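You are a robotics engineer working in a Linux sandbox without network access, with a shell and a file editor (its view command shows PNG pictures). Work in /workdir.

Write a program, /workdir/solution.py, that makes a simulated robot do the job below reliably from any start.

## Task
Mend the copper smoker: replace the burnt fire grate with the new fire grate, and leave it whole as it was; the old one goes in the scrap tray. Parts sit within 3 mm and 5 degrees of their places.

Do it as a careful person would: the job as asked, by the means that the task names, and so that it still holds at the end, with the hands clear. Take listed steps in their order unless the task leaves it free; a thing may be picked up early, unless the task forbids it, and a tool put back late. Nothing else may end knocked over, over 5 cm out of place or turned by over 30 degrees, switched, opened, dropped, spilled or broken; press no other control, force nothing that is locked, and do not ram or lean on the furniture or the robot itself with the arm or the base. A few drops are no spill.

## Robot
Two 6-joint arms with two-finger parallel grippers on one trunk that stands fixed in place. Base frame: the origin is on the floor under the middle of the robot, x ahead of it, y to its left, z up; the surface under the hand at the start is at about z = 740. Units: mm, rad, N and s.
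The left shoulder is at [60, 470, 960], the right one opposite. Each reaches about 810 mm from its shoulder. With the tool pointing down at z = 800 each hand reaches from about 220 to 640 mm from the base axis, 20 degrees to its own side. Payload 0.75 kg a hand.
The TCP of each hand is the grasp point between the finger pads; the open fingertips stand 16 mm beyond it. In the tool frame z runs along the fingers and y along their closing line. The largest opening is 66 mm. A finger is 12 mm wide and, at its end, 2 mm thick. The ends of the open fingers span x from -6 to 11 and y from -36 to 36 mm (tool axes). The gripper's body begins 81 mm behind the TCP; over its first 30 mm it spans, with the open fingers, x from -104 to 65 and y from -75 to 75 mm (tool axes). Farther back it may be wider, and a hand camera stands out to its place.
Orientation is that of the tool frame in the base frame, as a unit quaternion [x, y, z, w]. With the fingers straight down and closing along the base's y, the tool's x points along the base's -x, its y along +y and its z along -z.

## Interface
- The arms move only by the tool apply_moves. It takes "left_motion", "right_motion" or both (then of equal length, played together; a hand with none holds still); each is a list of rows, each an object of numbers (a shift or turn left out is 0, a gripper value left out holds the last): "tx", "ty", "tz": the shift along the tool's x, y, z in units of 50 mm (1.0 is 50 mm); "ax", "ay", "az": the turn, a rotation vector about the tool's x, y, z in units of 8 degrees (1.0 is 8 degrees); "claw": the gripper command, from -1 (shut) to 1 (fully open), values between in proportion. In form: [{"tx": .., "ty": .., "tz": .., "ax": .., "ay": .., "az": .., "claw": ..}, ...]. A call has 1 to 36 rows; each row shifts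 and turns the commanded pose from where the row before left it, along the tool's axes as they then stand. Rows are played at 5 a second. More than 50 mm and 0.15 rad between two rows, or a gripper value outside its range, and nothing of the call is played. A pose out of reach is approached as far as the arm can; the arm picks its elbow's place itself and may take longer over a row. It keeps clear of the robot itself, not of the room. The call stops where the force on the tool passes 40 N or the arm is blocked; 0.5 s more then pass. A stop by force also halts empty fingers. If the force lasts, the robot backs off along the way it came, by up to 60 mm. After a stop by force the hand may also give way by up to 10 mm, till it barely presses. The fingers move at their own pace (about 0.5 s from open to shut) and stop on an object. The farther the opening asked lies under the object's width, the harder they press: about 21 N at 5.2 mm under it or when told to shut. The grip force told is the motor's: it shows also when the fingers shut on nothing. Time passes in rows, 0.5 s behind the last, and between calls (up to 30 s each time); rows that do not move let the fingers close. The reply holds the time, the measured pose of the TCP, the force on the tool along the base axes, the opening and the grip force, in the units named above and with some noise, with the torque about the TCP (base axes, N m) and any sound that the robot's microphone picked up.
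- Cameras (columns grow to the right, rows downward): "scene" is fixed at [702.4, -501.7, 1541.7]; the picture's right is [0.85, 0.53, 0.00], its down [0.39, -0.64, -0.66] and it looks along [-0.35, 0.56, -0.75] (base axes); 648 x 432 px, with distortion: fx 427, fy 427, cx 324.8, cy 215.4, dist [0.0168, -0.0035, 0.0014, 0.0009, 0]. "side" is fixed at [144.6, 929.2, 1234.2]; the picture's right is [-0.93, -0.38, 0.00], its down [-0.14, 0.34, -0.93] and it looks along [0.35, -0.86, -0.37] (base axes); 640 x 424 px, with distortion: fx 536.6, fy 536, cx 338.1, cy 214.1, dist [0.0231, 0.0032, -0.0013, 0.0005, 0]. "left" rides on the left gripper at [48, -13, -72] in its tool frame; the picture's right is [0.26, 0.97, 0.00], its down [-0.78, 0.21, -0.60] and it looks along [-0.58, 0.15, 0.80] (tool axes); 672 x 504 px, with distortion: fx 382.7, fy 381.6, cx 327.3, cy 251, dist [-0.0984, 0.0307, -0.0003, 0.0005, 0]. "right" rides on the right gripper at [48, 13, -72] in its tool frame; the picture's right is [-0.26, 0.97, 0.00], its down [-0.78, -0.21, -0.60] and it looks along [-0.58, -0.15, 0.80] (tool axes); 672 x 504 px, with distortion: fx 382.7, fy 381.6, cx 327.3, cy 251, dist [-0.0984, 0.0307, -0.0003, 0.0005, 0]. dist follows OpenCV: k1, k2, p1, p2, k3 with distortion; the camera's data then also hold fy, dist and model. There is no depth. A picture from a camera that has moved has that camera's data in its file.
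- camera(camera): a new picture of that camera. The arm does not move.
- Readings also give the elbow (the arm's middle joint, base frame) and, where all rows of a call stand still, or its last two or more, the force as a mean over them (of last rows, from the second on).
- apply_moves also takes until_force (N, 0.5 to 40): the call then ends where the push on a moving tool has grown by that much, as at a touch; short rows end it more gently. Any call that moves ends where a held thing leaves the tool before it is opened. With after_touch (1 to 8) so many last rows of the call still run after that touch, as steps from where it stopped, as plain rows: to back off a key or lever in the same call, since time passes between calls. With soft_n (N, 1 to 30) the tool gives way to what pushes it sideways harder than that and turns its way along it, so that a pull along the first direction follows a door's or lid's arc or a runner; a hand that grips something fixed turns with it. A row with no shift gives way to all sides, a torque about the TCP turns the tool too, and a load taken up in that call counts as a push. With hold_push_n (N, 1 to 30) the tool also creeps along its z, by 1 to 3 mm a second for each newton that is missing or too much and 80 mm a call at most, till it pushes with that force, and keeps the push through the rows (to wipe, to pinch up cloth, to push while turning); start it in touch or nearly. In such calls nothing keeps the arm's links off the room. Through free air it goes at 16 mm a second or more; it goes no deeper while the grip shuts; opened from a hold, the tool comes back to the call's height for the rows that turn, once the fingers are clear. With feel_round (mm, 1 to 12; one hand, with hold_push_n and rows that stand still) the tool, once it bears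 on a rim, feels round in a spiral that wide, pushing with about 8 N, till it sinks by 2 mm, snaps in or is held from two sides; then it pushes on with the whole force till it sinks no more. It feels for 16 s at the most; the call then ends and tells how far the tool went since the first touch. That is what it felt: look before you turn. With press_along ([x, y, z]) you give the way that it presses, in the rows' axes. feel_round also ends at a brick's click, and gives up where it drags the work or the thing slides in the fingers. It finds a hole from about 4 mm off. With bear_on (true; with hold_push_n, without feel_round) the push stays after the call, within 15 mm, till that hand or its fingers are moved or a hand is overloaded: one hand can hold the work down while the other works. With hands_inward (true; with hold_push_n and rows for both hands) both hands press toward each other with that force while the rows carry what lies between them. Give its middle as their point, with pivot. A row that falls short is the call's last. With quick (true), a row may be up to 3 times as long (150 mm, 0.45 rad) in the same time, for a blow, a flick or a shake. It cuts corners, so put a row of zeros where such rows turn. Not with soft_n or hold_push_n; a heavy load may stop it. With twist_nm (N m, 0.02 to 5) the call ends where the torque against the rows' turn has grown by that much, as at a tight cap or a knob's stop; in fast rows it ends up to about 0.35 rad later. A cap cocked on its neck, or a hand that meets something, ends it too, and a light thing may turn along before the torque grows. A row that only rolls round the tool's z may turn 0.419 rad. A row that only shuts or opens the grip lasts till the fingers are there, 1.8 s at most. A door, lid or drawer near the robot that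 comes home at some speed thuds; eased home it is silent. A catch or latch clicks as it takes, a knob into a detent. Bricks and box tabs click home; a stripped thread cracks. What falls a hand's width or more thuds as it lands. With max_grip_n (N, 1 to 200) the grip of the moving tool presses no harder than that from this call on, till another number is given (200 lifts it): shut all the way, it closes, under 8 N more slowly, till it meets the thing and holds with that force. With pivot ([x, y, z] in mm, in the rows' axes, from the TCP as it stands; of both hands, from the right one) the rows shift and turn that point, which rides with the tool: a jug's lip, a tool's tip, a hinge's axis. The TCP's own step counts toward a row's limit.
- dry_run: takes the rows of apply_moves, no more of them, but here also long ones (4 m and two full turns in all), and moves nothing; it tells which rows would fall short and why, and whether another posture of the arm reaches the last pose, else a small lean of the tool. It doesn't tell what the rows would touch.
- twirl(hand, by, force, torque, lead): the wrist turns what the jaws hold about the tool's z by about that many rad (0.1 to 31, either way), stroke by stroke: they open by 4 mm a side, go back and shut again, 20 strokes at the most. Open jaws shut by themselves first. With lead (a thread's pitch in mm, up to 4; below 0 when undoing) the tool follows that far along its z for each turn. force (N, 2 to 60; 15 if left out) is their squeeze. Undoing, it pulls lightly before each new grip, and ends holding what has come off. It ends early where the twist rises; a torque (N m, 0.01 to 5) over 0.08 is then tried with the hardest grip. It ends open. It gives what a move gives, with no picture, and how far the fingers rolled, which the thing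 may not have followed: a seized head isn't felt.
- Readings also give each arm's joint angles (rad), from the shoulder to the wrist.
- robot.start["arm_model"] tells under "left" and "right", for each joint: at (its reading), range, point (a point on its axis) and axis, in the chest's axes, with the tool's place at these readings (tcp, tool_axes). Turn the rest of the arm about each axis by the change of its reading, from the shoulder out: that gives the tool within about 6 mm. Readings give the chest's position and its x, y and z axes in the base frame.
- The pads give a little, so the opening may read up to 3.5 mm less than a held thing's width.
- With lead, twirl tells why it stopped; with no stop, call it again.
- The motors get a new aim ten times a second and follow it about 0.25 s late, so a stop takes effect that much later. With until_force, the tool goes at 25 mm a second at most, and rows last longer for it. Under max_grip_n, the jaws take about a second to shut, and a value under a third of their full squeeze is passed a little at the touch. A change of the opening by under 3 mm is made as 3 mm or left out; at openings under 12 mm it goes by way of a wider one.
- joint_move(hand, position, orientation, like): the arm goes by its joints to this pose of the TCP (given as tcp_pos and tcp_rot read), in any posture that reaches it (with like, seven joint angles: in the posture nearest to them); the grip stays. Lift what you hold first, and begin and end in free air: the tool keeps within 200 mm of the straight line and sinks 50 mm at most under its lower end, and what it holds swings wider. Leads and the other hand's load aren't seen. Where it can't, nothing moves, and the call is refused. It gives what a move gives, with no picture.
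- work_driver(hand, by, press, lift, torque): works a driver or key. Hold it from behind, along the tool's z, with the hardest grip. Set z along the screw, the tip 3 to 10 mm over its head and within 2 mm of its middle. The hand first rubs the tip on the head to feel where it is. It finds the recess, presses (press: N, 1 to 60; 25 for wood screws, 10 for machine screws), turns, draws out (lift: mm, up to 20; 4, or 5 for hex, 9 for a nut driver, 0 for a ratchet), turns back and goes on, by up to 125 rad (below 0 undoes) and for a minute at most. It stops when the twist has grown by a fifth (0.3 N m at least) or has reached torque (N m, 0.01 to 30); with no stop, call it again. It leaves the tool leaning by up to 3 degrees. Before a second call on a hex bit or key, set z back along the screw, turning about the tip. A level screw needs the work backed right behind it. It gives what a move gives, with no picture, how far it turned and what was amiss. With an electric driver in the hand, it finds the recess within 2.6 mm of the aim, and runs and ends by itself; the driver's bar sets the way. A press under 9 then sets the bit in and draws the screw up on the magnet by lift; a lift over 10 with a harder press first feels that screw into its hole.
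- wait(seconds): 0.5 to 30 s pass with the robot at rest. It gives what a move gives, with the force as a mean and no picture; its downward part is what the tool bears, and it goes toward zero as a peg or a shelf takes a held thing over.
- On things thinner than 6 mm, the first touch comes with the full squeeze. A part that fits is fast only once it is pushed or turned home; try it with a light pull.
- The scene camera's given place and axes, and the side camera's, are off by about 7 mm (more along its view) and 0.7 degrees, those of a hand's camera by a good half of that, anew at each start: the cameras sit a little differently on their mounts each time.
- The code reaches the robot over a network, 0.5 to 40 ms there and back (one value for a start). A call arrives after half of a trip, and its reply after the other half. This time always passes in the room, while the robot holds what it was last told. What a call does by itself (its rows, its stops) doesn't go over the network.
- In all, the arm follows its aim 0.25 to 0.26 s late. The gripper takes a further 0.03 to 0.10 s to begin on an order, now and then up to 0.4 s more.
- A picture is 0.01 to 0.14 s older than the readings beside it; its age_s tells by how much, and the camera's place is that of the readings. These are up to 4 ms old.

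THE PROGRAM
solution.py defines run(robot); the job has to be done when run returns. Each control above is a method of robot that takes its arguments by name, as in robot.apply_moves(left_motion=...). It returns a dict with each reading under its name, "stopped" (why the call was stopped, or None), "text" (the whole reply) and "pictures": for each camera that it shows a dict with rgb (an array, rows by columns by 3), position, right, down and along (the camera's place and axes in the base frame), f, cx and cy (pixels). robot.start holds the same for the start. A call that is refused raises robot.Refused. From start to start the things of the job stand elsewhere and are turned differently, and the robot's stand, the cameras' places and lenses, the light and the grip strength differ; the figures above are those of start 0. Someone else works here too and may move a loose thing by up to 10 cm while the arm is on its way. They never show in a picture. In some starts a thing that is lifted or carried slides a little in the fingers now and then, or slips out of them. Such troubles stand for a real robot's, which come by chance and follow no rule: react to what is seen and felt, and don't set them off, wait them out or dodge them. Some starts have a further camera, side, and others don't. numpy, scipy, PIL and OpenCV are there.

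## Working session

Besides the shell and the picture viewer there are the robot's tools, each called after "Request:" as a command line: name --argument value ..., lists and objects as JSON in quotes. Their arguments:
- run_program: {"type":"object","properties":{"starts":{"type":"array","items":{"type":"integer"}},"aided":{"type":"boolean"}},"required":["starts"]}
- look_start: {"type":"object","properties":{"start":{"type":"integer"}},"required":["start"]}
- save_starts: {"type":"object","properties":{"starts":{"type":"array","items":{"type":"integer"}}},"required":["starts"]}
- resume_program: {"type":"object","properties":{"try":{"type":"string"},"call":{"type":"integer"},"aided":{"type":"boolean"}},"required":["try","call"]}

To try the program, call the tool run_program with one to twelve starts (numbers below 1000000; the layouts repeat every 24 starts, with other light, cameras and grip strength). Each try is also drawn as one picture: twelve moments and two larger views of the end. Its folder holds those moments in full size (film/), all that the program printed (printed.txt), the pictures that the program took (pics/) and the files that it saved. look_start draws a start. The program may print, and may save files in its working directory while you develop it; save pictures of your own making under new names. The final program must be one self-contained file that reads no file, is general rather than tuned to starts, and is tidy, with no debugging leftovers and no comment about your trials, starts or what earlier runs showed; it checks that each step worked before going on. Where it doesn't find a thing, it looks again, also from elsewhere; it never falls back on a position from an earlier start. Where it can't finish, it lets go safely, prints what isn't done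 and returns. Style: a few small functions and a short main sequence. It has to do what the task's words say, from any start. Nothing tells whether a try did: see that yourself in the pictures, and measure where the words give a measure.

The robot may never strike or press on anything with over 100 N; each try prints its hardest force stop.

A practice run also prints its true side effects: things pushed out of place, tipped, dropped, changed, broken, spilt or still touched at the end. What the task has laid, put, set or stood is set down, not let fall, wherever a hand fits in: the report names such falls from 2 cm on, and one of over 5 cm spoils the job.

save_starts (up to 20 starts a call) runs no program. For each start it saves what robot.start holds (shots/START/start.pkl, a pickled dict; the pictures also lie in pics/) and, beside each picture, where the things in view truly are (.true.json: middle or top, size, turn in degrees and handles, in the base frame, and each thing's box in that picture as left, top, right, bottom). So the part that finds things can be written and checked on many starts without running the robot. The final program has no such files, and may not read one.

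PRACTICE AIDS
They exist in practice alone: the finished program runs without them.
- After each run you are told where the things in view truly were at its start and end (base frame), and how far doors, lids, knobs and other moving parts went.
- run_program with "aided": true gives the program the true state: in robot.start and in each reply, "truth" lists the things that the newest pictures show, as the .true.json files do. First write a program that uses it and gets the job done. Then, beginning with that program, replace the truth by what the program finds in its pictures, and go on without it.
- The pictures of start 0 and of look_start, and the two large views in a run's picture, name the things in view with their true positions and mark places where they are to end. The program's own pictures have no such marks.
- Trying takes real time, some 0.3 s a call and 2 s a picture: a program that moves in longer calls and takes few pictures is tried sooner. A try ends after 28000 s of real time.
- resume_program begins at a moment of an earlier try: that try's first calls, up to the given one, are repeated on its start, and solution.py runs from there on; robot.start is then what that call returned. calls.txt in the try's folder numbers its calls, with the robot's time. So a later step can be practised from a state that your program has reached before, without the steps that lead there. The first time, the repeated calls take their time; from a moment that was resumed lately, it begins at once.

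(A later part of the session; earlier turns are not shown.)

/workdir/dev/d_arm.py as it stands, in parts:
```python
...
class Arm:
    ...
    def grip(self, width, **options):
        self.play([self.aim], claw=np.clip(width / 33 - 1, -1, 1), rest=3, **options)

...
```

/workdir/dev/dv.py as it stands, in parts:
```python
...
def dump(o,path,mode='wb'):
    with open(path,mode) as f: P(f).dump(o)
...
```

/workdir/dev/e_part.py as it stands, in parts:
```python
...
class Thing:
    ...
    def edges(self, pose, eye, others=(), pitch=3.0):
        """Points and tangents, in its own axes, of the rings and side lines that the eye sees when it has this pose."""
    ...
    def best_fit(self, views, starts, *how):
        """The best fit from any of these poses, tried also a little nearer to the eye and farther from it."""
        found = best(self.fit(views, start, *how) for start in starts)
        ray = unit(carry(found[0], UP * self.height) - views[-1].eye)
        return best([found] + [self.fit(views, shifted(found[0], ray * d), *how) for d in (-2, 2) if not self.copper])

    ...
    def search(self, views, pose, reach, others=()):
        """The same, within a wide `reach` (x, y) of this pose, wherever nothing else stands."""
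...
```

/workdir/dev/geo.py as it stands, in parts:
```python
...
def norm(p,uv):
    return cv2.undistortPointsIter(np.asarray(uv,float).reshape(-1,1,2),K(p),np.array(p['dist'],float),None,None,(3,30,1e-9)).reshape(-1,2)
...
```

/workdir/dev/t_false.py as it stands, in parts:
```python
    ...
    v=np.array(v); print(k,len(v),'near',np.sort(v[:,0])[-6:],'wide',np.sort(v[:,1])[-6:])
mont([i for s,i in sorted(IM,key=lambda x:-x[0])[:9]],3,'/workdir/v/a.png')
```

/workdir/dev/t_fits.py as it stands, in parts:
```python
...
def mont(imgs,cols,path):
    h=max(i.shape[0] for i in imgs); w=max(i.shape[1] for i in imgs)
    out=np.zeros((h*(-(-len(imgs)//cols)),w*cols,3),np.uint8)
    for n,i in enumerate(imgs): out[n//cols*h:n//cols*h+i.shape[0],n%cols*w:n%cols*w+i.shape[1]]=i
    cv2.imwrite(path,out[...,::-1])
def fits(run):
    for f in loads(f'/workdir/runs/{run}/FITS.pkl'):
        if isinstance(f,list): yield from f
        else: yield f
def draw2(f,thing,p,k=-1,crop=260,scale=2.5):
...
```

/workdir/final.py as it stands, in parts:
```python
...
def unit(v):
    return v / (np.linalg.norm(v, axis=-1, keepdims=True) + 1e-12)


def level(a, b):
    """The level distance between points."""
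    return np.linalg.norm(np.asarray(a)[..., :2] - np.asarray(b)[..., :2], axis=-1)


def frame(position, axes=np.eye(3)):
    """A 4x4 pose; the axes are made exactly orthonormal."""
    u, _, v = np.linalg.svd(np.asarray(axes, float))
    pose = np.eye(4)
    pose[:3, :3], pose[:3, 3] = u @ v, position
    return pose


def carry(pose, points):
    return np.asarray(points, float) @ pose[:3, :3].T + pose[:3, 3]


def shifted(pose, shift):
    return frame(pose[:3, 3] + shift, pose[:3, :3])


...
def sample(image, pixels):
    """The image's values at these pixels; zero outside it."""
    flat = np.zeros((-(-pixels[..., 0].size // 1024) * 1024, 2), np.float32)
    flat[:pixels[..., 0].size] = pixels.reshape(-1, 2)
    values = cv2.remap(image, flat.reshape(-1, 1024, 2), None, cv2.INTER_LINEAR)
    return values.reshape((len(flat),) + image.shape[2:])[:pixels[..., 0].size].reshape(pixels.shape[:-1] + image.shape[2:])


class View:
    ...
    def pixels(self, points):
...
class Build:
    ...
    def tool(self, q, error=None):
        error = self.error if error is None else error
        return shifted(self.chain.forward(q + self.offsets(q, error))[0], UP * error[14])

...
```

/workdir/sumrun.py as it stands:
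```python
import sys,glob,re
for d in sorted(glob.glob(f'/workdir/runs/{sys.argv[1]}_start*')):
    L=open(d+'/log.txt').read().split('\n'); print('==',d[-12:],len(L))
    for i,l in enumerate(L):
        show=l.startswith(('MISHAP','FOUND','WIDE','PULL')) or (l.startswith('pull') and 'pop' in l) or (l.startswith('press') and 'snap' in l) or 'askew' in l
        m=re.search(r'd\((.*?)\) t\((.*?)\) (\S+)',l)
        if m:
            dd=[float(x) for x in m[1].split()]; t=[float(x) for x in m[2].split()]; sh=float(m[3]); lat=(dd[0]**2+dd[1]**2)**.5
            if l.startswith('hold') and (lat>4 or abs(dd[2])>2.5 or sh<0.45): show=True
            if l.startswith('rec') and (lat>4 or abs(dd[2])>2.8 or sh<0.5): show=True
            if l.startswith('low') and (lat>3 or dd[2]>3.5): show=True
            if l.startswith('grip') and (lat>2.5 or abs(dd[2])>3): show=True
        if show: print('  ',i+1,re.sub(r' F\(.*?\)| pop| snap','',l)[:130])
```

```bash
cd /workdir; cat offs.py; ls runs/062_start73; python3 sumrun.py 062 | cut -c1-160 | head -40; grep -A6 'snap\|^low fue' runs/062_start73/log.txt | grep 'fue\|smo' | tail -22 | cut -c1-120
```

```text
import sys,glob,re,numpy as np
E={}
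for d in sorted(glob.glob(f'/workdir/runs/{sys.argv[1]}*')):
    out=[]; body=None
    for l in open(d+'/log.txt'):
        m=re.search(r'^(rec| \+) smo @(\S+) (\S+).* (\S+)$',l)
        if m and float(m[4])>.25: body=np.array([float(m[2]),float(m[3])])
        m=re.search(r'TRUTH (?:smoker|askew) (\w+).* true (\S+) (\S+) (\S+) t(\S+) body (\S+) (\S+) (\S+) t(\S+) me (\S+) (\S+)',l)
        if m:
            v=np.array([float(x) for x in m.groups()[1:]]); t=v[:2]-v[4:6]; me=v[8:10]-body
            out.append(f'{m[1]} {np.hypot(*t):.1f}/{np.hypot(*me):.1f}'+(f' z{v[2]:.0f} t{v[3]:.0f}' if v[3] or v[2] not in(744,764,884,848) else '')); E.setdefault(m[1],[]).append(me-t)
    print(d[-11:],' | '.join(out))
for k,v in E.items(): print(k,np.mean(v,0).round(2),np.std(v,0).round(2))
FITS.pkl
LOG.pkl
calls.txt
ck121.pkl
ck141.pkl
ck162.pkl
ck185.pkl
ck254.pkl
ck293.pkl
ck324.pkl
ck355.pkl
ck52.pkl
ck77.pkl
ck97.pkl
film
film.png
log.txt
pics
printed.txt
solution.py
survey2.pkl
== /062_start67 224
   9 pull fun @341.2 120.9 958.0 d(0.7 -1.2 0.6) t(0.1 -0.4) 24.50 n62
   66 hold bur @338.4 123.8 864.1 d(3.2 -3.2 -3.9) t(-0.4 0.5) 0.67 n152 
   68 low bur @242.2 -9.2 767.0 d(-1.8 2.8 -4.2) t(0.2 -0.6) 12.50 n155 
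   98 rec smo @338.5 125.4 740.0 d(0.1 0.3 0.0) t(0.0 0.0) 0.07
   102 rec smo @338.2 125.3 740.0 d(-0.3 0.2 0.0) t(0.0 0.0) 0.47
   115 grip lin @295.6 564.1 740.5 d(3.1 0.5 -0.1) t(-0.2 -0.1) 2.50 n236 
   158 TRUTH askew fue n313  true None body None me 339.1 128.0 766.1
   211 rec smo @338.8 126.6 740.0 d(0.0 0.0 0.0) t(0.0 0.0) 0.00
   216 rec smo @335.7 120.7 740.0 d(-3.2 -5.9 0.0) t(-0.0 0.0) 0.03
   220 press4.0 fun @337.8 127.5 848.2 d(-1.1 0.9 108.2) t(0.4 -0.3) 24.20 n408
== /062_start68 276
   12 pull fun @415.4 96.3 958.1 d(1.1 0.4 2.6) t(0.2 0.2) 24.40 n69
   29 low spa @278.6 241.0 776.1 d(2.6 -3.0 0.0) t(-0.3 0.3) 12.40 n100 
   30 low spa @278.4 242.0 747.0 d(2.4 -2.0 -1.0) t(-0.4 0.2) 12.40 n101 
   69 hold bur @414.7 98.0 858.4 d(4.5 -2.7 -7.0) t(-1.6 1.2) 0.60 n166 
   71 low bur @256.6 8.2 760.3 d(-3.4 4.2 -12.4) t(0.7 -1.4) 12.60 n169 
   73 low bur @257.0 3.5 740.7 d(-3.0 -0.5 0.7) t(0.2 0.0) 12.60 n171 
   94 grip new @615.3 -38.0 738.9 d(2.0 -1.6 0.3) t(-0.3 0.2) 12.60 n215 
   105 rec new @260.0 0.1 741.1 d(-0.4 0.2 3.0) t(0.2 0.2) 0.66
   133 rec smo @414.1 101.9 740.0 d(0.0 0.0 0.0) t(0.0 0.0) 0.00
   134 WIDE smo @397.7 65.9 740.0 d(-16.3 -35.9 0.0) t(-0.0 0.0) 0.13
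   151 low lin @416.2 99.7 766.5 d(2.4 -1.9 1.5) t(-0.5 0.3) 1.90 n323 
   156 TRUTH askew lin n334  true None body None me 412.9 104.1 762.9
   166 rec smo @412.3 106.1 740.0 d(-1.6 4.4 0.0) t(0.0 -0.0) 0.73
   206 TRUTH askew fue n417  true None body None me 414.9 105.7 763.8
   223 low fue @411.9 101.3 774.2 d(-0.1 -3.2 3.2) t(0.0 0.4) 54.20 n441 
   261 low fun @409.4 107.9 915.2 d(-2.4 2.0 -3.8) t(0.6 -0.7) 24.20 n517 
   263 rec smo @411.8 105.9 740.0 d(0.0 0.0 0.0) t(0.0 0.0) 0.00
   268 rec smo @411.8 105.9 740.0 d(0.0 0.0 0.0) t(0.0 0.0) 0.00
   272 press4.0 fun @411.7 104.9 847.7 d(-0.1 -1.0 107.7) t(0.1 0.1) 24.20 n535
== /062_start69 226
   15 pull fun @421.2 217.6 958.3 d(1.1 1.2 2.0) t(-0.4 0.1) 24.30 n69
   73 hold bur @276.9 20.4 778.4 d(1.2 -1.6 -4.4) t(0.0 -0.5) 0.63 n169 
   104 rec smo @418.2 223.5 740.0 d(0.0 0.0 -0.0) t(0.0 0.0) 0.00
   107 rec smo @418.2 223.5 740.0 d(0.0 0.0 -0.0) t(0.0 0.0) 0.00
   111 rec smo @424.2 220.6 740.0 d(6.0 -2.9 -0.0) t(0.0 0.0) 0.03
   112 low new @419.7 222.6 841.5 d(1.5 -0.9 4.0) t(-0.4 0.5) 12.70 n246 
   114 rec smo @424.2 220.6 740.0 d(6.0 -2.9 -0.0) t(0.0 0.0) 0.03
   115 low new @418.9 222.7 841.8 d(0.7 -0.7 4.3) t(-0.3 0.4) 12.70 n250 
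low fue @419.3 724.6 773.6 d(-0.7 0.6 -1.0) t(0.4 0.1) 53.10 F(0.3 -1.1 3.0) n114 
low fue @422.9 722.0 748.4 d(2.9 -2.0 0.4) t(-0.3 0.1) 53.10 F(1.7 1.6 3.9) n115 
low fue @422.8 725.9 742.7 d(2.8 1.9 2.7) t(-0.4 -0.4) 53.10 F(5.1 2.8 9.6) n116 
rec fue @421.9 724.7 744.0 d(-0.8 -1.2 1.3) t(0.1 -0.1) 0.86
TRUTH table fue F(8.9 6.4 -1.3) n121  true None body None me 421.9 724.7 744.0
CK 121 smo
 + smo @438.0 295.9 740.0 d(-0.0 -0.0 -0.0) t(0.0 -0.0) 0.98
low fue @438.2 295.6 892.6 d(0.1 -0.1 1.6) t(-0.0 -0.1) 52.90 F(2.4 -1.0 3.0) n310 
hold fue @438.5 295.2 892.7 d(0.1 -0.4 0.0) t(-0.1 0.2) 0.74 F(2.4 -1.0 3.0) n311 
rec smo @437.9 295.7 740.0 d(-0.2 0.0 0.0) t(-0.0 0.0) 0.94
low fue @436.7 295.8 877.1 d(-1.1 0.1 -1.9) t(0.4 -0.1) 52.90 F(3.2 -2.7 3.9) n313 
low fue @437.3 295.3 868.1 d(-0.6 -0.4 1.0) t(0.1 0.1) 52.90 F(1.7 -0.6 4.7) n314 
low fue @436.8 296.7 770.8 d(-1.1 1.0 -0.2) t(0.2 -0.0) 52.90 F(1.3 -1.2 4.6) n315 
rec smo @437.7 295.8 740.0 d(-0.2 0.1 0.0) t(0.0 -0.0) 0.80
low fue @438.1 296.0 764.9 d(0.5 0.2 -0.1) t(-0.0 -0.1) 52.90 F(3.3 -1.2 7.8) n319 
rec fue @437.8 297.9 765.9 d(-0.3 1.9 1.0) t(0.1 0.0) 0.83
 + smo @437.8 295.6 740.0 d(0.1 -0.2 0.0) t(0.0 -0.0) 0.99
TRUTH smoker fue F(9.6 -4.6 -1.4) n324  true None body None me 437.8 297.9 765.9
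CK 324 smo
 + smo @437.4 295.9 740.0 d(-0.7 0.4 -0.0) t(-0.0 -0.0) 0.52
TRUTH smoker fun F(2.2 -1.4 -4.5) n388 snap true None body None me 437.8 295.5 849.3
```

```bash
cd /workdir; for r in 029 033 038; do python3 offs.py $r; done | cut -c1-150; python3 - <<'E'
import glob,re,numpy as np
for d in sorted(glob.glob('/workdir/runs/062*')):
    out=[];body=None
    for l in open(d+'/log.txt'):
        m=re.search(r'^(rec| \+) smo @(\S+) (\S+).* (\S+)$',l)
        if m and float(m[4])>.25: body=np.array([float(m[2]),float(m[3])])
        m=re.search(r'^low \w+ @(\S+) (\S+)',l)
        if m: low=np.array([float(m[1]),float(m[2])])
        m=re.search(r'TRUTH (?:smoker|askew) (\w+).* me (\S+) (\S+)',l)
        if m: me=np.array([float(m[2]),float(m[3])]); out.append(f'{m[1]} {(me-body).round(1)}')
    print(d[-2:],' '.join(out))
E
```

```text
029_start40 new 1.1/2.1 | lin 0.4/0.5 | fue 1.7/0.5 | spa 1.9/0.6 | fun 1.1/0.6
029_start41 new 1.1/1.3 | lin 1.1/1.2 | fue 1.8/1.7 | spa 1.1/1.2 | fun 1.0/0.5
029_start42 new 1.3/0.7 | lin 0.3/0.7 | fue 3.2/1.5 | spa 2.5/1.8 | fun 0.3/0.3
029_start43 new 1.6/1.9 | lin 2.4/2.1 | fue 2.0/1.5 | spa 1.6/0.7 | fun 0.3/0.5
029_start44 new 1.1/1.4 | lin 1.5/1.1 | fue 2.9/2.4 | spa 1.1/1.6 | fun 0.1/0.9
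029_start45 new 0.5/16.3 | lin 0.9/1.0 | fue 2.3/1.4 | spa 0.9/0.5 | fun 0.5/0.6
029_start46 new 1.9/1.8 | lin 1.4/1.1 | fue 2.4/1.9 | spa 1.4/0.5 | fun 0.5/0.3
029_start47 
new [-1.77  1.81] [3.77 4.03]
lin [-0.43  0.29] [0.42 0.21]
fue [-0.71  0.63] [0.55 0.3 ]
spa [-0.51  0.24] [0.62 0.41]
fun [ 0.21 -0.13] [0.35 0.42]
033_start48 fue 461.2/461.4 z740 t0 | new 1.7/1.4 | lin 0.5/1.1 | fue 1.9/1.9 | spa 0.5/0.2 | fun 0.5/0.6
033_start49 new 0.7/0.6 | lin 1.6/1.5 | fue 2.5/2.4 | spa 0.6/0.6 | fun 0.8/0.8
033_start50 new 0.7/1.7 | lin 3.0/2.4 | fue 1.6/1.1 | spa 0.3/1.0 | fun 0.3/0.6
033_start51 new 1.9/1.5 | lin 0.5/0.5 | fue 2.0/2.5 | spa 0.5/0.5 | fun 0.5/0.7
033_start52 
033_start53 fue 414.6/414.1 z740 t0 | lin 520.0/520.4 z740 t0 | new 0.6/0.2 | lin 1.5/0.8 | fue 0.9/0.4 | spa 1.4/1.0 | fun 0.6/0.7
033_start54 fue 180.9/181.8 z740 t0 | new 0.7/1.0 | lin 0.6/0.1 | fue 0.7/1.2 | spa 1.5/0.7 | fun 0.1/0.6
033_start55 new 1.6/0.4 | lin 1.4/0.9 | fue 0.8/1.7 | spa 0.9/1.1 | fun 0.2/0.8
fue [-1.05  0.12] [1.25 0.44]
new [-0.63  0.33] [0.55 0.4 ]
lin [-0.39  0.27] [0.34 0.46]
spa [-0.33  0.09] [0.28 0.43]
fun [ 0.53 -0.27] [0.48 0.3 ]
038_start52 new 0.8/0.7 | lin 1.6/1.3 | fue 2.5/2.5 | fue 2.5/2.3 | spa 0.6/0.5 | fun 0.8/0.7
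038_start56 new 1.1/1.5 | lin 1.2/1.0 | fue 2.3/1.0 | spa 1.2/0.1 | fun 0.4/0.8
038_start57 new 0.5/1.3 | lin 0.8/1.0 | fue 2.2/2.8 | fue 1.8/2.3 | spa 0.8/0.6 | fun 0.3/0.4
038_start58 new 1.3/0.6 | lin 0.2/0.3 | fue 0.2/0.7 | spa 1.3/0.9 | fun 1.3/0.6
038_start59 new 1.2/1.4 | lin 0.8/0.4 | fue 2.0/1.6 | spa 1.8/0.9 | fun 0.8/0.6
038_start60 
038_start61 new 0.2/1.0 | lin 0.9/0.8 | fue 2.8/1.3 | spa 0.8/0.4 | fun 0.8/0.7
038_start62 new 1.7/0.3 | lin 1.7/1.1 | fue 2.8/3.0 | fue 1.7/1.6 | spa 0.3/0.3
new [-0.57  0.34] [0.44 0.88]
lin [-0.27  0.17] [0.36 0.43]
fue [-0.53  0.16] [0.66 0.34]
spa [-0.41  0.14] [0.61 0.28]
fun [ 0.18 -0.02] [0.53 0.48]
67 new [ 0.  -0.1] lin [0.4 0.3] fue [0.5 2.7] fue [0.4 2.2] spa [-0.5  0.3] fun [ 0.6 -0.4]
68 new [0.3 0.7] lin [-1.1  2.1] lin [-0.2 -0.2] fue [3.4 1. ] fue [1.  0.8] spa [-0.7  0.9] fun [ 0.7 -0.3]
69 new [-0.7 -0.5] lin [-1.4 -0.3] fue [-0.4  1. ] spa [0.1 0.1] fun [ 0.5 -0.5]
70 new [-1.4  1.4] lin [0.9 0.8] fue [ 0.  -0.2] spa [-0.6  1.1] fun [0.6 0.2]
71 new [-1.   0.4] lin [0.5 1. ] fue [1.2 1. ] spa [-0.3  0.2] fun [0.6 0. ]
72 new [-0.3  0.8] lin [-0.3  1.3] fue [-0.8  0.4] spa [-0.9 -0.1] fun [-0.7  0.9]
73 new [ 0.4 -0.3] lin [-0.8  0.3] fue [0.  2.3] spa [0.  0.3] fun [ 0.4 -0.4]
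74 new [-0.9  0.5] lin [-2.1  0.1] fue [-0.4  0.1] spa [0.8 0.1] fun [0.2 0. ]
```

```bash
cd /workdir; cat > /tmp/z.py <<'E'
from t_fits import *
import glob,collections
R=collections.defaultdict(list)
for d in sorted(glob.glob('/workdir/runs/062*')+glob.glob('/workdir/runs/038*')+glob.glob('/workdir/runs/033*')):
    for f in fits(d.split('/')[-1]):
        tag,th,p,share,views,others,line=f
        if tag not in('rec',' +') or share<0.5 or th.copper: continue
        body=[t for t in others if t.copper]
        ins=bool(body) and level(p[:3,3],body[0].place)<30
        z=p[2,3]-TABLE-(th.seat if ins else 0)
        dist=np.linalg.norm(carry(p,UP*th.height)-views[0].eye)
        if abs(z)<6 and not (th.name[:3]=='bur' and not ins): R[th.name[:3],ins,dist>150].append((z,dist))
for k,v in sorted(R.items()): v=np.array(v); print(k,len(v),'z',v[:,0].mean().round(2),v[:,0].std().round(2),'dist',v[:,1].mean().round())
E
./py /tmp/z.py
```

```text
('bur', np.True_, np.True_) 2 z 1.84 0.8 dist 158.0
('fue', False, np.False_) 22 z 1.17 1.06 dist 117.0
('fue', False, np.True_) 47 z 1.88 1.1 dist 161.0
('fue', np.True_, np.False_) 28 z 0.89 0.9 dist 116.0
('fue', np.True_, np.True_) 55 z 1.37 0.95 dist 160.0
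('fun', np.False_, np.False_) 23 z 0.47 0.91 dist 110.0
('fun', np.False_, np.True_) 47 z -0.52 0.85 dist 163.0
('fun', np.True_, np.False_) 40 z -0.06 1.02 dist 111.0
('fun', np.True_, np.True_) 71 z -0.55 0.97 dist 162.0
('lin', np.False_, np.False_) 22 z 0.52 1.15 dist 126.0
('lin', np.False_, np.True_) 47 z 0.56 1.19 dist 162.0
('lin', np.True_, np.False_) 28 z 0.38 0.8 dist 127.0
('lin', np.True_, np.True_) 52 z 0.64 1.09 dist 161.0
('new', np.False_, np.False_) 37 z 0.93 1.11 dist 112.0
('new', np.False_, np.True_) 54 z 0.86 1.17 dist 171.0
('new', np.True_, np.True_) 22 z 0.87 1.43 dist 162.0
('spa', False, np.False_) 22 z 0.32 1.14 dist 118.0
('spa', False, np.True_) 47 z 0.45 1.17 dist 162.0
('spa', np.True_, np.False_) 24 z 0.74 0.9 dist 119.0
('spa', np.True_, np.True_) 44 z 0.81 1.11 dist 162.0
```

```bash
cd /workdir; cat > /tmp/z2.py <<'E'
from t_fits import *
import glob,collections,re
R=collections.defaultdict(list)
for d in sorted(glob.glob('/workdir/runs/029*')+glob.glob('/workdir/runs/038*')+glob.glob('/workdir/runs/033*')):
    L=open(d+'/log.txt').read().split('\n'); F=list(fits(d.split('/')[-1]))
    for i,l in enumerate(L):
        m=re.search(r'TRUTH (?:smoker|askew) (\w+).* true (\S+) (\S+) (\S+) t(\S+) body (\S+) (\S+) (\S+) t(\S+) me',l)
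        if not m: continue
        v=np.array([float(x) for x in m.groups()[1:]]); t=v[:2]-v[4:6]
        if np.hypot(*t)>10: continue
        fs=[f for f in F if i-2<f[6]<=i]
        fp=[f for f in fs if f[1].name[:3]==m[1]]; fb=[f for f in fs if f[1].copper]
        if not fp or not fb or fb[-1][3]<0.25: continue
        tag,th,p,share,views,others,line=fp[-1]; body=fb[-1][2]
        ray=unit(carry(p,UP*th.height)-views[0].eye); z=TABLE+th.seat
        q,s=th.fit(views,shifted(p,ray*(z-p[2,3])/ray[2]),[2,2,0.1,0.002,0.002],others)
        w=(p[:3,3]+ray*(z-p[2,3])/ray[2])
        h=unit(ray*[1,1,0])[:2]; ax=np.array([h,[-h[1],h[0]]])
        R[m[1]].append(np.r_[ax@((p-body)[:2,3]-t),ax@((q-body)[:2,3]-t),ax@(w[:2]-body[:2,3]-t),ax@t,share,s])
for k,v in R.items(): v=np.array(v); print(k,len(v),'mean',v.mean(0),'\n       sd',v.std(0))
E
./py /tmp/z2.py
```

```text
new 21 mean [-0.56 -0.03 -0.21 -0.04 -0.21 -0.03  0.25 -0.14  0.68  0.67] 
       sd [0.76 0.5  0.64 0.5  0.66 0.5  0.74 0.92 0.07 0.07]
lin 21 mean [-0.44 -0.   -0.29  0.   -0.1  -0.    0.37  0.02  0.73  0.61] 
       sd [0.39 0.39 0.47 0.38 0.65 0.39 0.9  0.94 0.06 0.09]
fue 24 mean [-0.68 -0.05 -0.16 -0.04 -0.08 -0.05  0.36  0.38  0.86  0.78] 
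       sd [0.5  0.45 0.6  0.45 0.62 0.45 1.57 1.3  0.02 0.08]
spa 21 mean [-0.45 -0.09 -0.21 -0.11 -0.09 -0.09  0.47  0.15  0.74  0.68] 
       sd [0.5  0.42 0.5  0.41 0.59 0.42 0.82 0.78 0.02 0.07]
fun 19 mean [0.41 0.03 0.28 0.06 0.25 0.03 0.19 0.02 0.75 0.71] 
       sd [0.4  0.46 0.39 0.47 0.51 0.46 0.33 0.45 0.03 0.03]
```

```bash
cd /workdir; cat > /tmp/z3.py <<'E'
from t_fits import *
import glob,collections,re
R=collections.defaultdict(list)
for d in sorted(sum([glob.glob(f'/workdir/runs/{r}*') for r in('029','033','038','062')],[])):
    L=open(d+'/log.txt').read().split('\n'); F={f[6]-1:f for f in fits(d.split('/')[-1])}
    for i,l in enumerate(L):
        if l.startswith('grip'): D=np.eye(4); first=None; lows=[]
        if l.startswith('hold') and i in F and F[i][3]>0.3:
            f=F[i]; D=D@np.linalg.inv(f[1].pose)@f[2]; last=f[2]; tool=f[4][0].tool; H=np.linalg.inv(tool)@f[2]
        m=re.search(r'^low \w+ @(\S+) (\S+) (\S+) d\(.*?\) t\((\S+) (\S+)\)',l)
        if m: lows.append(np.array(m.groups(),float))
        m=re.search(r'TRUTH (?:smoker|askew) (\w+).* me (\S+) (\S+) (\S+)',l)
        if m and lows and lows[-1][2]<770 and m[1] in('fue','lin'):
            me=np.array(m.groups()[1:],float); e=np.r_[me[:2]-lows[-1][:2],0]
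            if np.hypot(*e[:2])>8: continue
            A=last[:3,:3].T; e=A@e; tl=A@np.r_[lows[-1][3:],0]
            h=f[1].grip.height
            g=carry(D,UP*h)-UP*h; foot=D[:3,3]
            R[m[1]].append(np.r_[e[:2],foot[:2],g[:2],np.degrees(D[:2,2]),tl[:2],np.degrees(H[1,2])])
            if m[1]=='fue': print(d[-11:-8],d[-2:],'e',e[:2].round(1),'foot',foot[:2].round(1),'grip',g[:2].round(1),'tilt',tl[:2].round(1),'Hy',np.degrees(H[1,2]).round(1),(carry(H,UP*h)[1]).round(1))
for k,v in R.items():
    v=np.array(v); print(k,len(v),'mean',v.mean(0),'\n sd',v.std(0)); print(np.corrcoef(v.T)[:2].round(2))
E
./py /tmp/z3.py
```

```text
029 40 e [-0.5 -0.3] foot [ 0.8 -0.1] grip [ 0.7 -0.3] tilt [ 0.1 -0. ] Hy -0.1 0.4
029 41 e [-1.1  0.2] foot [-1.2 -0.9] grip [-1.8  0.5] tilt [0.1 0.1] Hy 0.8 0.5
029 42 e [-1.   0.5] foot [ 1.5 -0. ] grip [ 1.1 -0.1] tilt [-0.1 -0.2] Hy 0.1 0.3
029 43 e [-0.8  0.6] foot [0.1 0.6] grip [-0.8 -0.2] tilt [-0.1  0.1] Hy -0.4 -0.9
029 44 e [0.4 0.4] foot [0.7 0.1] grip [1.2 0.3] tilt [-0.1  0.1] Hy 0.2 0.1
029 45 e [-0.4  0.4] foot [-0.8 -0.4] grip [ 0.2 -0.2] tilt [-0.2  0.1] Hy 0.0 0.2
029 46 e [-0.2  0.1] foot [ 1.1 -1. ] grip [ 1.2 -0.3] tilt [-0.2  0.2] Hy 0.0 -0.3
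033 48 e [-2.5 -0.5] foot [3.5 1.2] grip [ 1.7 -0.1] tilt [-0.9  0.1] Hy -0.5 0.2
033 48 e [-0.9 -0.6] foot [1.6 0.5] grip [0.8 0.2] tilt [-0.2 -0.1] Hy -0.2 0.2
033 49 e [-1.8  0.7] foot [ 3.1 -1.1] grip [ 1.6 -0. ] tilt [ 0.2 -0.1] Hy 0.5 0.3
033 50 e [-0.7  0.5] foot [ 2.2 -0.4] grip [1.6 0.2] tilt [-0.1  0.1] Hy 0.2 0.4
033 51 e [-3.1  0.6] foot [ 0.9 -1.2] grip [-0.2 -1.3] tilt [-0.2  0.1] Hy 0.2 0.2
033 53 e [-1.7 -0.6] foot [-0.1 -0.8] grip [ 0.2 -0.5] tilt [-0.3  0. ] Hy 0.2 -0.0
033 53 e [-0.2  0.1] foot [-0.3  0.5] grip [ 1.3 -0.3] tilt [-0.1 -0.1] Hy -0.4 0.0
033 54 e [-1.8 -0.2] foot [ 0.5 -0.9] grip [ 1. -1.] tilt [-0.2  0.1] Hy -0.3 -0.0
033 54 e [0.2 0.1] foot [-0.1 -1.1] grip [ 0.3 -0. ] tilt [0.1 0.2] Hy 0.3 0.0
033 55 e [-1.4  1. ] foot [ 4.6 -1.1] grip [2.3 0.4] tilt [0. 0.] Hy 0.8 0.2
038 52 e [-1.1  1.7] foot [ 2.7 -0.3] grip [1.8 1.2] tilt [-0.1  0.1] Hy 0.7 0.2
038 52 e [-0.8  1.6] foot [ 0.6 -1.7] grip [ 0.1 -0.1] tilt [-0.1  0.1] Hy 0.7 0.2
038 56 e [ 0.  -0.1] foot [0.3 1.1] grip [1.  1.2] tilt [-0.3 -0.3] Hy 0.2 0.1
038 57 e [-1.1 -0.5] foot [-0.9 -0.6] grip [ 0.3 -0.5] tilt [0.5 0.1] Hy 0.2 -0.1
038 57 e [-1.5  1.1] foot [ 0.8 -2.2] grip [0.5 0.2] tilt [-0.1  0. ] Hy 1.1 -0.1
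038 58 e [-0.2  0.1] foot [ 1.6 -0.4] grip [1.5 0.3] tilt [ 0.1 -0.1] Hy 0.3 0.4
038 59 e [-0.8  0.7] foot [ 1.4 -1.7] grip [0.9 0.8] tilt [ 0.1 -0.2] Hy 1.2 0.0
038 61 e [0.5 0.6] foot [-1.3 -0.8] grip [ 0.2 -1.5] tilt [-0.2 -0.1] Hy -0.2 0.2
038 62 e [-2.5  0.3] foot [ 0.1 -2. ] grip [0.8 0.2] tilt [ 0.1 -0.1] Hy 1.2 -0.1
038 62 e [-1.1  0.5] foot [-2.2 -1.2] grip [-0.6  0.6] tilt [ 0.1 -0.1] Hy 0.9 -0.0
062 67 e [-2.6  1.3] foot [ 2.4 -2. ] grip [1.9 0.8] tilt [-0.2 -0.2] Hy 1.2 0.1
062 67 e [-1.6  2.1] foot [ 0.1 -1.7] grip [0.3 0.8] tilt [-0.1  0.1] Hy 0.9 0.2
062 68 e [0.6 1.9] foot [ 0.8 -0.5] grip [ 0.6 -0.7] tilt [-0.1 -0.1] Hy 0.1 0.0
062 68 e [-0.2  1.8] foot [-0.5 -1.5] grip [-0.   1.1] tilt [-0.   0.1] Hy 1.0 0.1
062 69 e [-0.7  1.1] foot [-0.6 -0.4] grip [1.2 0.4] tilt [-0.1  0. ] Hy 0.5 0.0
062 70 e [-1.1 -0.1] foot [-0.9  0.2] grip [-0.4  0.3] tilt [-0.2  0. ] Hy 0.1 0.4
062 71 e [-2.1  2.3] foot [ 1.6 -0.8] grip [0.6 1.5] tilt [-0.4  0.1] Hy 1.1 0.1
062 72 e [-1.2  0.3] foot [ 1.8 -0.2] grip [0.5 0.8] tilt [-0.1  0.1] Hy 0.4 0.5
062 73 e [-1.1  1.6] foot [ 0.8 -2.1] grip [-1.   1.3] tilt [ 0.  -0.1] Hy 1.4 0.1
062 74 e [-0.2 -0.7] foot [-1.2  0.5] grip [-0.5  0.6] tilt [0. 0.] Hy 0.0 0.4
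lin 31 mean [-0.62  0.3   0.62 -0.42  0.67  0.02  0.03  0.23 -0.05  0.04  0.22] 
 sd [0.71 0.71 1.09 0.83 1.02 0.74 0.34 0.38 0.21 0.12 0.3 ]
[[ 1.   -0.02  0.14  0.15  0.08 -0.03 -0.11 -0.2   0.49 -0.22 -0.07]
 [-0.02  1.   -0.21  0.01 -0.32  0.13 -0.15  0.13 -0.23  0.17  0.11]]
fue 37 mean [-0.97  0.56  0.69 -0.66  0.6   0.17 -0.04  0.39 -0.09  0.01  0.39] 
 sd [0.89 0.81 1.44 0.88 0.88 0.69 0.46 0.55 0.22 0.12 0.52]
[[ 1.   -0.06 -0.36  0.31 -0.09 -0.05  0.43 -0.26  0.25  0.06 -0.3 ]
 [-0.06  1.    0.18 -0.53  0.03  0.39 -0.23  0.63  0.02  0.04  0.63]]
```

```bash
cd /workdir; cat > dev/t_hold3.py <<'E'
from t_fits import *
import glob,collections,re,sys,pickle
"""collect insertion sequences: hold fits + last low + final measure"""
S=[]
for d in sorted(sum([glob.glob(f'/workdir/runs/{r}*') for r in sys.argv[2:]],[])):
    L=open(d+'/log.txt').read().split('\n'); F={f[6]-1:f for f in fits(d.split('/')[-1])}
    for i,l in enumerate(L):
        if l.startswith('grip'): H=[]; lows=[]
        if l.startswith('hold') and i in F: H.append(F[i])
        m=re.search(r'^(low|press\S+) \w+ @(\S+) (\S+) (\S+)',l)
        if m: lows.append(np.array(m.groups()[1:],float))
        m=re.search(r'TRUTH (smoker|askew|table) (\w+).* me (\S+) (\S+) (\S+)',l)
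        if m and lows and H:
            S.append((d[-11:],m[2],m[1],H,lows[-1],np.array(m.groups()[2:],float),[F[k] for k in range(i-3,i) if k in F and F[k][0]=='rec'][-1][4][0].eye))
dump(S,sys.argv[1]); print(len(S))
E
cat > /tmp/z4.py <<'E'
from t_fits import *
import sys,collections
names=sys.argv[1].split(','); V=eval(sys.argv[2])
R=collections.defaultdict(list)
for d in sorted(sum([glob.glob(f'/workdir/runs/{r}*') for r in('033','038','062')],[])):
    L=open(d+'/log.txt').read().split('\n'); F={f[6]-1:f for f in fits(d.split('/')[-1])}
    for i,l in enumerate(L):
        if l.startswith('grip'): H=[]; lows=[]
        if l.startswith('hold') and i in F: H.append(F[i])
        m=re.search(r'^(low|press\S+) \w+ @(\S+) (\S+) (\S+)',l)
        if m: lows.append(np.array(m.groups()[1:],float))
        m=re.search(r'TRUTH (smoker|askew|table) (\w+).* me (\S+) (\S+) (\S+)',l)
        if not(m and lows and H and m[2] in names): continue
        me=np.array(m.groups()[2:],float); th=H[0][1]; rec=[F[k] for k in range(i-3,i) if k in F and F[k][0]=='rec']
        if not rec: continue
        ray=unit(carry(frame(me),UP*th.height)-rec[-1][4][0].eye); me=me-ray*{'fue':1.0}.get(m[2],0)/ray[2]
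        orig=np.linalg.inv(H[-1][4][0].tool)@(H[-1][2] if H[-1][3]>.3 else H[-1][1].pose); A=(H[-1][4][0].tool@orig)[:3,:3].T
        e=(A@((me-lows[-1])*[1,1,0]))[:2]
        if np.hypot(*e)>8: continue
        slid=any(np.linalg.norm((f[2]-f[1].pose)[:3,3])>4.5 for f in H)
        if slid: continue
        row=[e]; h0=np.linalg.inv(H[0][4][0].tool)@H[0][1].pose
        for spread,chain in V:
            h=h0
            for f in H:
                if spread is None: break
                v=f[4][0]; th.pose=f[1].pose
                p,s=th.fit([v],v.tool@h,spread,f[5],th.grip.height) if chain else th.best_fit([v],[v.tool@h],spread,f[5],th.grip.height)
                if s>.3: h=np.linalg.inv(v.tool)@p
            row.append(e-(np.linalg.inv(orig)@h)[:2,3])
        R[m[2],m[1]=='table'].append(row)
for k,v in sorted(R.items()):
    v=np.array(v); print(k,len(v))
    for j in range(v.shape[1]): print('   ',(['orig']+V)[j],'mean',v[:,j].mean(0),'sd',v[:,j].std(0),'rms %.2f'%np.sqrt((v[:,j]**2).sum(1).mean()))
E
V="[(None,1),([1.5,1,1.5,.015,.002],1),([1.5,1,1.5,.002,.015],1),([1.5,1,1.5,.002,.002],1),([1.5,1,1.5,.0005,.0005],1),([1.5,1,1.5,.0005,.015],1)]"; (./py /tmp/z4.py fue,spa "$V" > /tmp/o1 2>&1 & ./py /tmp/z4.py lin,new,fun "$V" > /tmp/o2 2>&1; wait); cat /tmp/o1 /tmp/o2 | cut -c1-130
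```

```text
Traceback (most recent call last):
  File "/tmp/z4.py", line 10, in <module>
    m=re.search(r'^(low|press\S+) \w+ @(\S+) (\S+) (\S+)',l)
      ^^
NameError: name 're' is not defined. Did you forget to import 're'?
Traceback (most recent call last):
  File "/tmp/z4.py", line 10, in <module>
    m=re.search(r'^(low|press\S+) \w+ @(\S+) (\S+) (\S+)',l)
      ^^
NameError: name 're' is not defined. Did you forget to import 're'?
```

```bash
cd /workdir; rm dev/t_hold3.py; sed -i 's/^import sys,collections/import sys,collections,re,glob/' /tmp/z4.py; V="[(None,1),([1.5,1,1.5,.015,.002],1),([1.5,1,1.5,.002,.015],1),([1.5,1,1.5,.002,.002],1),([1.5,1,1.5,.0005,.0005],1),([1.5,1,1.5,.0005,.015],1)]"; (./py /tmp/z4.py fue,spa "$V" > /tmp/o1 2>&1 & ./py /tmp/z4.py lin,new,fun "$V" > /tmp/o2 2>&1; wait); cat /tmp/o1 /tmp/o2 | cut -c1-130
```

```text
('fue', False) 28
    orig mean [-0.63  0.71] sd [0.95 0.86] rms 1.60
    (None, 1) mean [-0.2  -0.11] sd [1.4  0.68] rms 1.57
    ([1.5, 1, 1.5, 0.015, 0.002], 1) mean [-0.61  0.9 ] sd [1.34 0.75] rms 1.89
    ([1.5, 1, 1.5, 0.002, 0.015], 1) mean [ 0.05 -0.08] sd [1.21 0.83] rms 1.47
    ([1.5, 1, 1.5, 0.002, 0.002], 1) mean [-0.56 -0.16] sd [1.36 0.81] rms 1.69
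    ([1.5, 1, 1.5, 0.0005, 0.0005], 1) mean [-0.56 -0.21] sd [1.37 0.89] rms 1.74
    ([1.5, 1, 1.5, 0.0005, 0.015], 1) mean [-0.23 -0.11] sd [1.14 0.87] rms 1.46
('fue', True) 19
    orig mean [-0.25  0.19] sd [0.98 0.8 ] rms 1.30
    (None, 1) mean [-0.11 -0.02] sd [1.2  0.81] rms 1.45
    ([1.5, 1, 1.5, 0.015, 0.002], 1) mean [-0.21  0.08] sd [1.1  0.98] rms 1.49
    ([1.5, 1, 1.5, 0.002, 0.015], 1) mean [-0.27 -0.26] sd [1.02 0.88] rms 1.40
    ([1.5, 1, 1.5, 0.002, 0.002], 1) mean [-0.2 -0.2] sd [1.16 0.91] rms 1.50
    ([1.5, 1, 1.5, 0.0005, 0.0005], 1) mean [-0.18 -0.25] sd [1.14 0.95] rms 1.52
    ([1.5, 1, 1.5, 0.0005, 0.015], 1) mean [-0.31 -0.3 ] sd [1.02 0.93] rms 1.44
('spa', False) 20
    orig mean [-0.07  0.07] sd [0.47 0.34] rms 0.59
    (None, 1) mean [-0.08  0.36] sd [0.55 0.71] rms 0.97
    ([1.5, 1, 1.5, 0.015, 0.002], 1) mean [-0.11  0.09] sd [0.48 0.36] rms 0.62
    ([1.5, 1, 1.5, 0.002, 0.015], 1) mean [-0.07  0.06] sd [0.48 0.34] rms 0.60
    ([1.5, 1, 1.5, 0.002, 0.002], 1) mean [-0.11  0.07] sd [0.48 0.35] rms 0.61
    ([1.5, 1, 1.5, 0.0005, 0.0005], 1) mean [-0.11  0.07] sd [0.48 0.35] rms 0.61
    ([1.5, 1, 1.5, 0.0005, 0.015], 1) mean [-0.07  0.06] sd [0.48 0.34] rms 0.60
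('spa', True) 23
    orig mean [-0.16 -0.21] sd [0.74 0.46] rms 0.91
    (None, 1) mean [-0.02  0.03] sd [1.05 0.77] rms 1.30
    ([1.5, 1, 1.5, 0.015, 0.002], 1) mean [-0.1  -0.13] sd [0.99 0.71] rms 1.23
    ([1.5, 1, 1.5, 0.002, 0.015], 1) mean [-0.09 -0.13] sd [0.99 0.7 ] rms 1.22
    ([1.5, 1, 1.5, 0.002, 0.002], 1) mean [-0.1  -0.13] sd [0.99 0.7 ] rms 1.23
    ([1.5, 1, 1.5, 0.0005, 0.0005], 1) mean [-0.1  -0.13] sd [0.99 0.7 ] rms 1.23
    ([1.5, 1, 1.5, 0.0005, 0.015], 1) mean [-0.09 -0.13] sd [0.98 0.7 ] rms 1.22
('fun', False) 21
    orig mean [ 0.92 -0.19] sd [0.76 0.45] rms 1.29
    (None, 1) mean [ 1.16 -0.01] sd [0.78 0.81] rms 1.62
    ([1.5, 1, 1.5, 0.015, 0.002], 1) mean [ 1.09 -0.22] sd [0.7  0.47] rms 1.40
    ([1.5, 1, 1.5, 0.002, 0.015], 1) mean [ 0.93 -0.28] sd [0.67 0.43] rms 1.25
    ([1.5, 1, 1.5, 0.002, 0.002], 1) mean [ 1.1 -0.3] sd [0.7  0.46] rms 1.41
    ([1.5, 1, 1.5, 0.0005, 0.0005], 1) mean [ 1.14 -0.3 ] sd [0.7  0.47] rms 1.45
    ([1.5, 1, 1.5, 0.0005, 0.015], 1) mean [ 0.94 -0.28] sd [0.67 0.45] rms 1.28
('fun', True) 23
    orig mean [ 0.1  -0.04] sd [0.26 0.33] rms 0.43
    (None, 1) mean [ 0.26 -0.35] sd [0.98 0.93] rms 1.42
    ([1.5, 1, 1.5, 0.015, 0.002], 1) mean [ 0.39 -0.2 ] sd [0.78 0.52] rms 1.03
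    ([1.5, 1, 1.5, 0.002, 0.015], 1) mean [ 0.15 -0.3 ] sd [0.43 0.57] rms 0.79
    ([1.5, 1, 1.5, 0.002, 0.002], 1) mean [ 0.36 -0.32] sd [0.79 0.56] rms 1.09
    ([1.5, 1, 1.5, 0.0005, 0.0005], 1) mean [ 0.38 -0.33] sd [0.8  0.57] rms 1.10
    ([1.5, 1, 1.5, 0.0005, 0.015], 1) mean [ 0.15 -0.31] sd [0.43 0.57] rms 0.79
('lin', False) 22
    orig mean [-0.36  0.18] sd [0.58 0.74] rms 1.02
    (None, 1) mean [-0.03 -0.3 ] sd [1.05 1.02] rms 1.49
    ([1.5, 1, 1.5, 0.015, 0.002], 1) mean [-0.33  0.2 ] sd [0.79 0.77] rms 1.17
    ([1.5, 1, 1.5, 0.002, 0.015], 1) mean [-0.38  0.04] sd [0.59 0.74] rms 1.02
    ([1.5, 1, 1.5, 0.002, 0.002], 1) mean [-0.29  0.03] sd [0.87 0.81] rms 1.22
    ([1.5, 1, 1.5, 0.0005, 0.0005], 1) mean [-0.3   0.01] sd [0.93 0.79] rms 1.25
    ([1.5, 1, 1.5, 0.0005, 0.015], 1) mean [-0.35  0.01] sd [0.6  0.73] rms 1.01
('lin', True) 20
    orig mean [-0.24  0.31] sd [0.66 0.55] rms 0.94
    (None, 1) mean [ 1.62 -0.07] sd [1.36 0.96] rms 2.33
    ([1.5, 1, 1.5, 0.015, 0.002], 1) mean [1.35 0.2 ] sd [1.35 0.78] rms 2.07
    ([1.5, 1, 1.5, 0.002, 0.015], 1) mean [0.15 0.17] sd [1.03 0.62] rms 1.22
    ([1.5, 1, 1.5, 0.002, 0.002], 1) mean [1.46 0.21] sd [1.49 0.77] rms 2.24
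    ([1.5, 1, 1.5, 0.0005, 0.0005], 1) mean [1.56 0.23] sd [1.41 0.78] rms 2.26
    ([1.5, 1, 1.5, 0.0005, 0.015], 1) mean [0.13 0.15] sd [0.97 0.63] rms 1.18
('new', False) 22
    orig mean [-0.69 -0.09] sd [0.64 0.54] rms 1.09
    (None, 1) mean [-1.71 -0.01] sd [3.47 1.16] rms 4.04
    ([1.5, 1, 1.5, 0.015, 0.002], 1) mean [-1.79 -0.37] sd [2.75 0.76] rms 3.39
    ([1.5, 1, 1.5, 0.002, 0.015], 1) mean [-0.94 -0.18] sd [1.27 0.69] rms 1.74
    ([1.5, 1, 1.5, 0.002, 0.002], 1) mean [-1.85 -0.19] sd [2.86 0.75] rms 3.49
    ([1.5, 1, 1.5, 0.0005, 0.0005], 1) mean [-1.84 -0.22] sd [2.9  0.78] rms 3.53
    ([1.5, 1, 1.5, 0.0005, 0.015], 1) mean [-1.01 -0.17] sd [1.26 0.7 ] rms 1.77
('new', True) 12
    orig mean [-0.61  0.41] sd [0.92 0.79] rms 1.42
    (None, 1) mean [-0.45  0.36] sd [0.86 1.03] rms 1.46
    ([1.5, 1, 1.5, 0.015, 0.002], 1) mean [-0.53  0.46] sd [0.8  0.94] rms 1.42
    ([1.5, 1, 1.5, 0.002, 0.015], 1) mean [-0.51  0.5 ] sd [0.81 0.9 ] rms 1.40
    ([1.5, 1, 1.5, 0.002, 0.002], 1) mean [-0.48  0.51] sd [0.84 0.9 ] rms 1.41
    ([1.5, 1, 1.5, 0.0005, 0.0005], 1) mean [-0.46  0.49] sd [0.84 0.91] rms 1.41
    ([1.5, 1, 1.5, 0.0005, 0.015], 1) mean [-0.51  0.49] sd [0.81 0.9 ] rms 1.41
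```

```bash
cd /workdir; cat > /tmp/z5.py <<'E'
from t_fits import *
import glob
# radial residual of each ring of the cartridge, pose pinned in z, from 'rec' views; and in-hand views
R={}
for d in sorted(glob.glob('/workdir/runs/062*')+glob.glob('/workdir/runs/038*')):
    for f in fits(d.split('/')[-1]):
        tag,th,p,share,views,others,line=f
        if th.name[:3]!='fue' or share<0.6 or tag not in('rec','hold'): continue
        v=views[0]; rings=th.rings.copy(); out=th.outline
        for k in range(len(rings)+1):
            if k<len(rings): th.rings=rings[k:k+1]; th.copper=True
            else: th.rings=np.array([[0.01,60.]]); th.copper=False
            pts,tan=th.edges(p,v.eye,others,2); th.rings=rings; th.copper=False
            if len(pts)<3: continue
            found,ac,w=v.edges(carry(p,pts),tan@p[:3,:3].T,2.5,False); px=v.pixels(carry(p,pts))
            o=unit(pts*[1,1,0]); sc=((v.pixels(carry(p,pts+o*0.1))-px)*ac).sum(1)/0.1
            ok=(w>.6)&(abs(sc)>0.5); m=((found-px)*ac).sum(1)[ok]/sc[ok]
            R.setdefault((tag,k),[]).append((np.median(m) if ok.sum()>3 else np.nan,ok.sum(),(sample(v.free,px)>.9).sum()))
for k,v in sorted(R.items()): v=np.array(v); print(k,(list(map(tuple,rings))+['side'])[k[1]],len(v),'dr %.2f sd %.2f  n %.0f of %.0f'%(np.nanmean(v[:,0]),np.nanstd(v[:,0]),v[:,1].mean(),v[:,2].mean()))
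F=[f for f in fits('062_start73') if f[0]=='hold' and f[1].name[:3]=='fue'][2:5:2]+[f for f in fits('062_start67') if f[0]=='hold' and f[1].name[:3]=='fue'][2:5:2]
mont([draw2(f,f[1],f[2],crop=420,scale=1.5) for f in F],2,'/workdir/v/a.png')
E
./py /tmp/z5.py 2>&1 | sed 's/np.float64//g'
```

```text
('hold', 0) ((27.8), (0.0)) 114 dr -0.25 sd 0.27  n 11 of 18
('hold', 1) ((27.8), (130.0)) 114 dr -0.04 sd 0.06  n 32 of 48
('hold', 2) ((25.4), (130.0)) 114 dr 0.01 sd 0.02  n 47 of 49
('hold', 3) ((23.7), (130.0)) 114 dr -0.01 sd 0.03  n 49 of 51
('hold', 4) ((13.5), (130.0)) 114 dr -0.01 sd 0.02  n 45 of 45
('hold', 5) ((11.8), (130.0)) 114 dr -0.00 sd 0.02  n 42 of 42
('hold', 6) ((9.7), (130.0)) 114 dr -0.08 sd 0.02  n 39 of 39
('hold', 7) side 114 dr 0.11 sd 0.06  n 70 of 86
('rec', 0) ((27.8), (0.0)) 65 dr -0.04 sd 0.20  n 15 of 18
('rec', 1) ((27.8), (130.0)) 108 dr 0.01 sd 0.07  n 61 of 66
('rec', 2) ((25.4), (130.0)) 108 dr -0.06 sd 0.03  n 63 of 63
('rec', 3) ((23.7), (130.0)) 108 dr -0.02 sd 0.04  n 60 of 60
('rec', 4) ((13.5), (130.0)) 108 dr -0.02 sd 0.02  n 45 of 45
('rec', 5) ((11.8), (130.0)) 108 dr 0.01 sd 0.03  n 42 of 42
('rec', 6) ((9.7), (130.0)) 108 dr -0.13 sd 0.05  n 39 of 39
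('rec', 7) side 108 dr 0.25 sd 0.18  n 65 of 84
```

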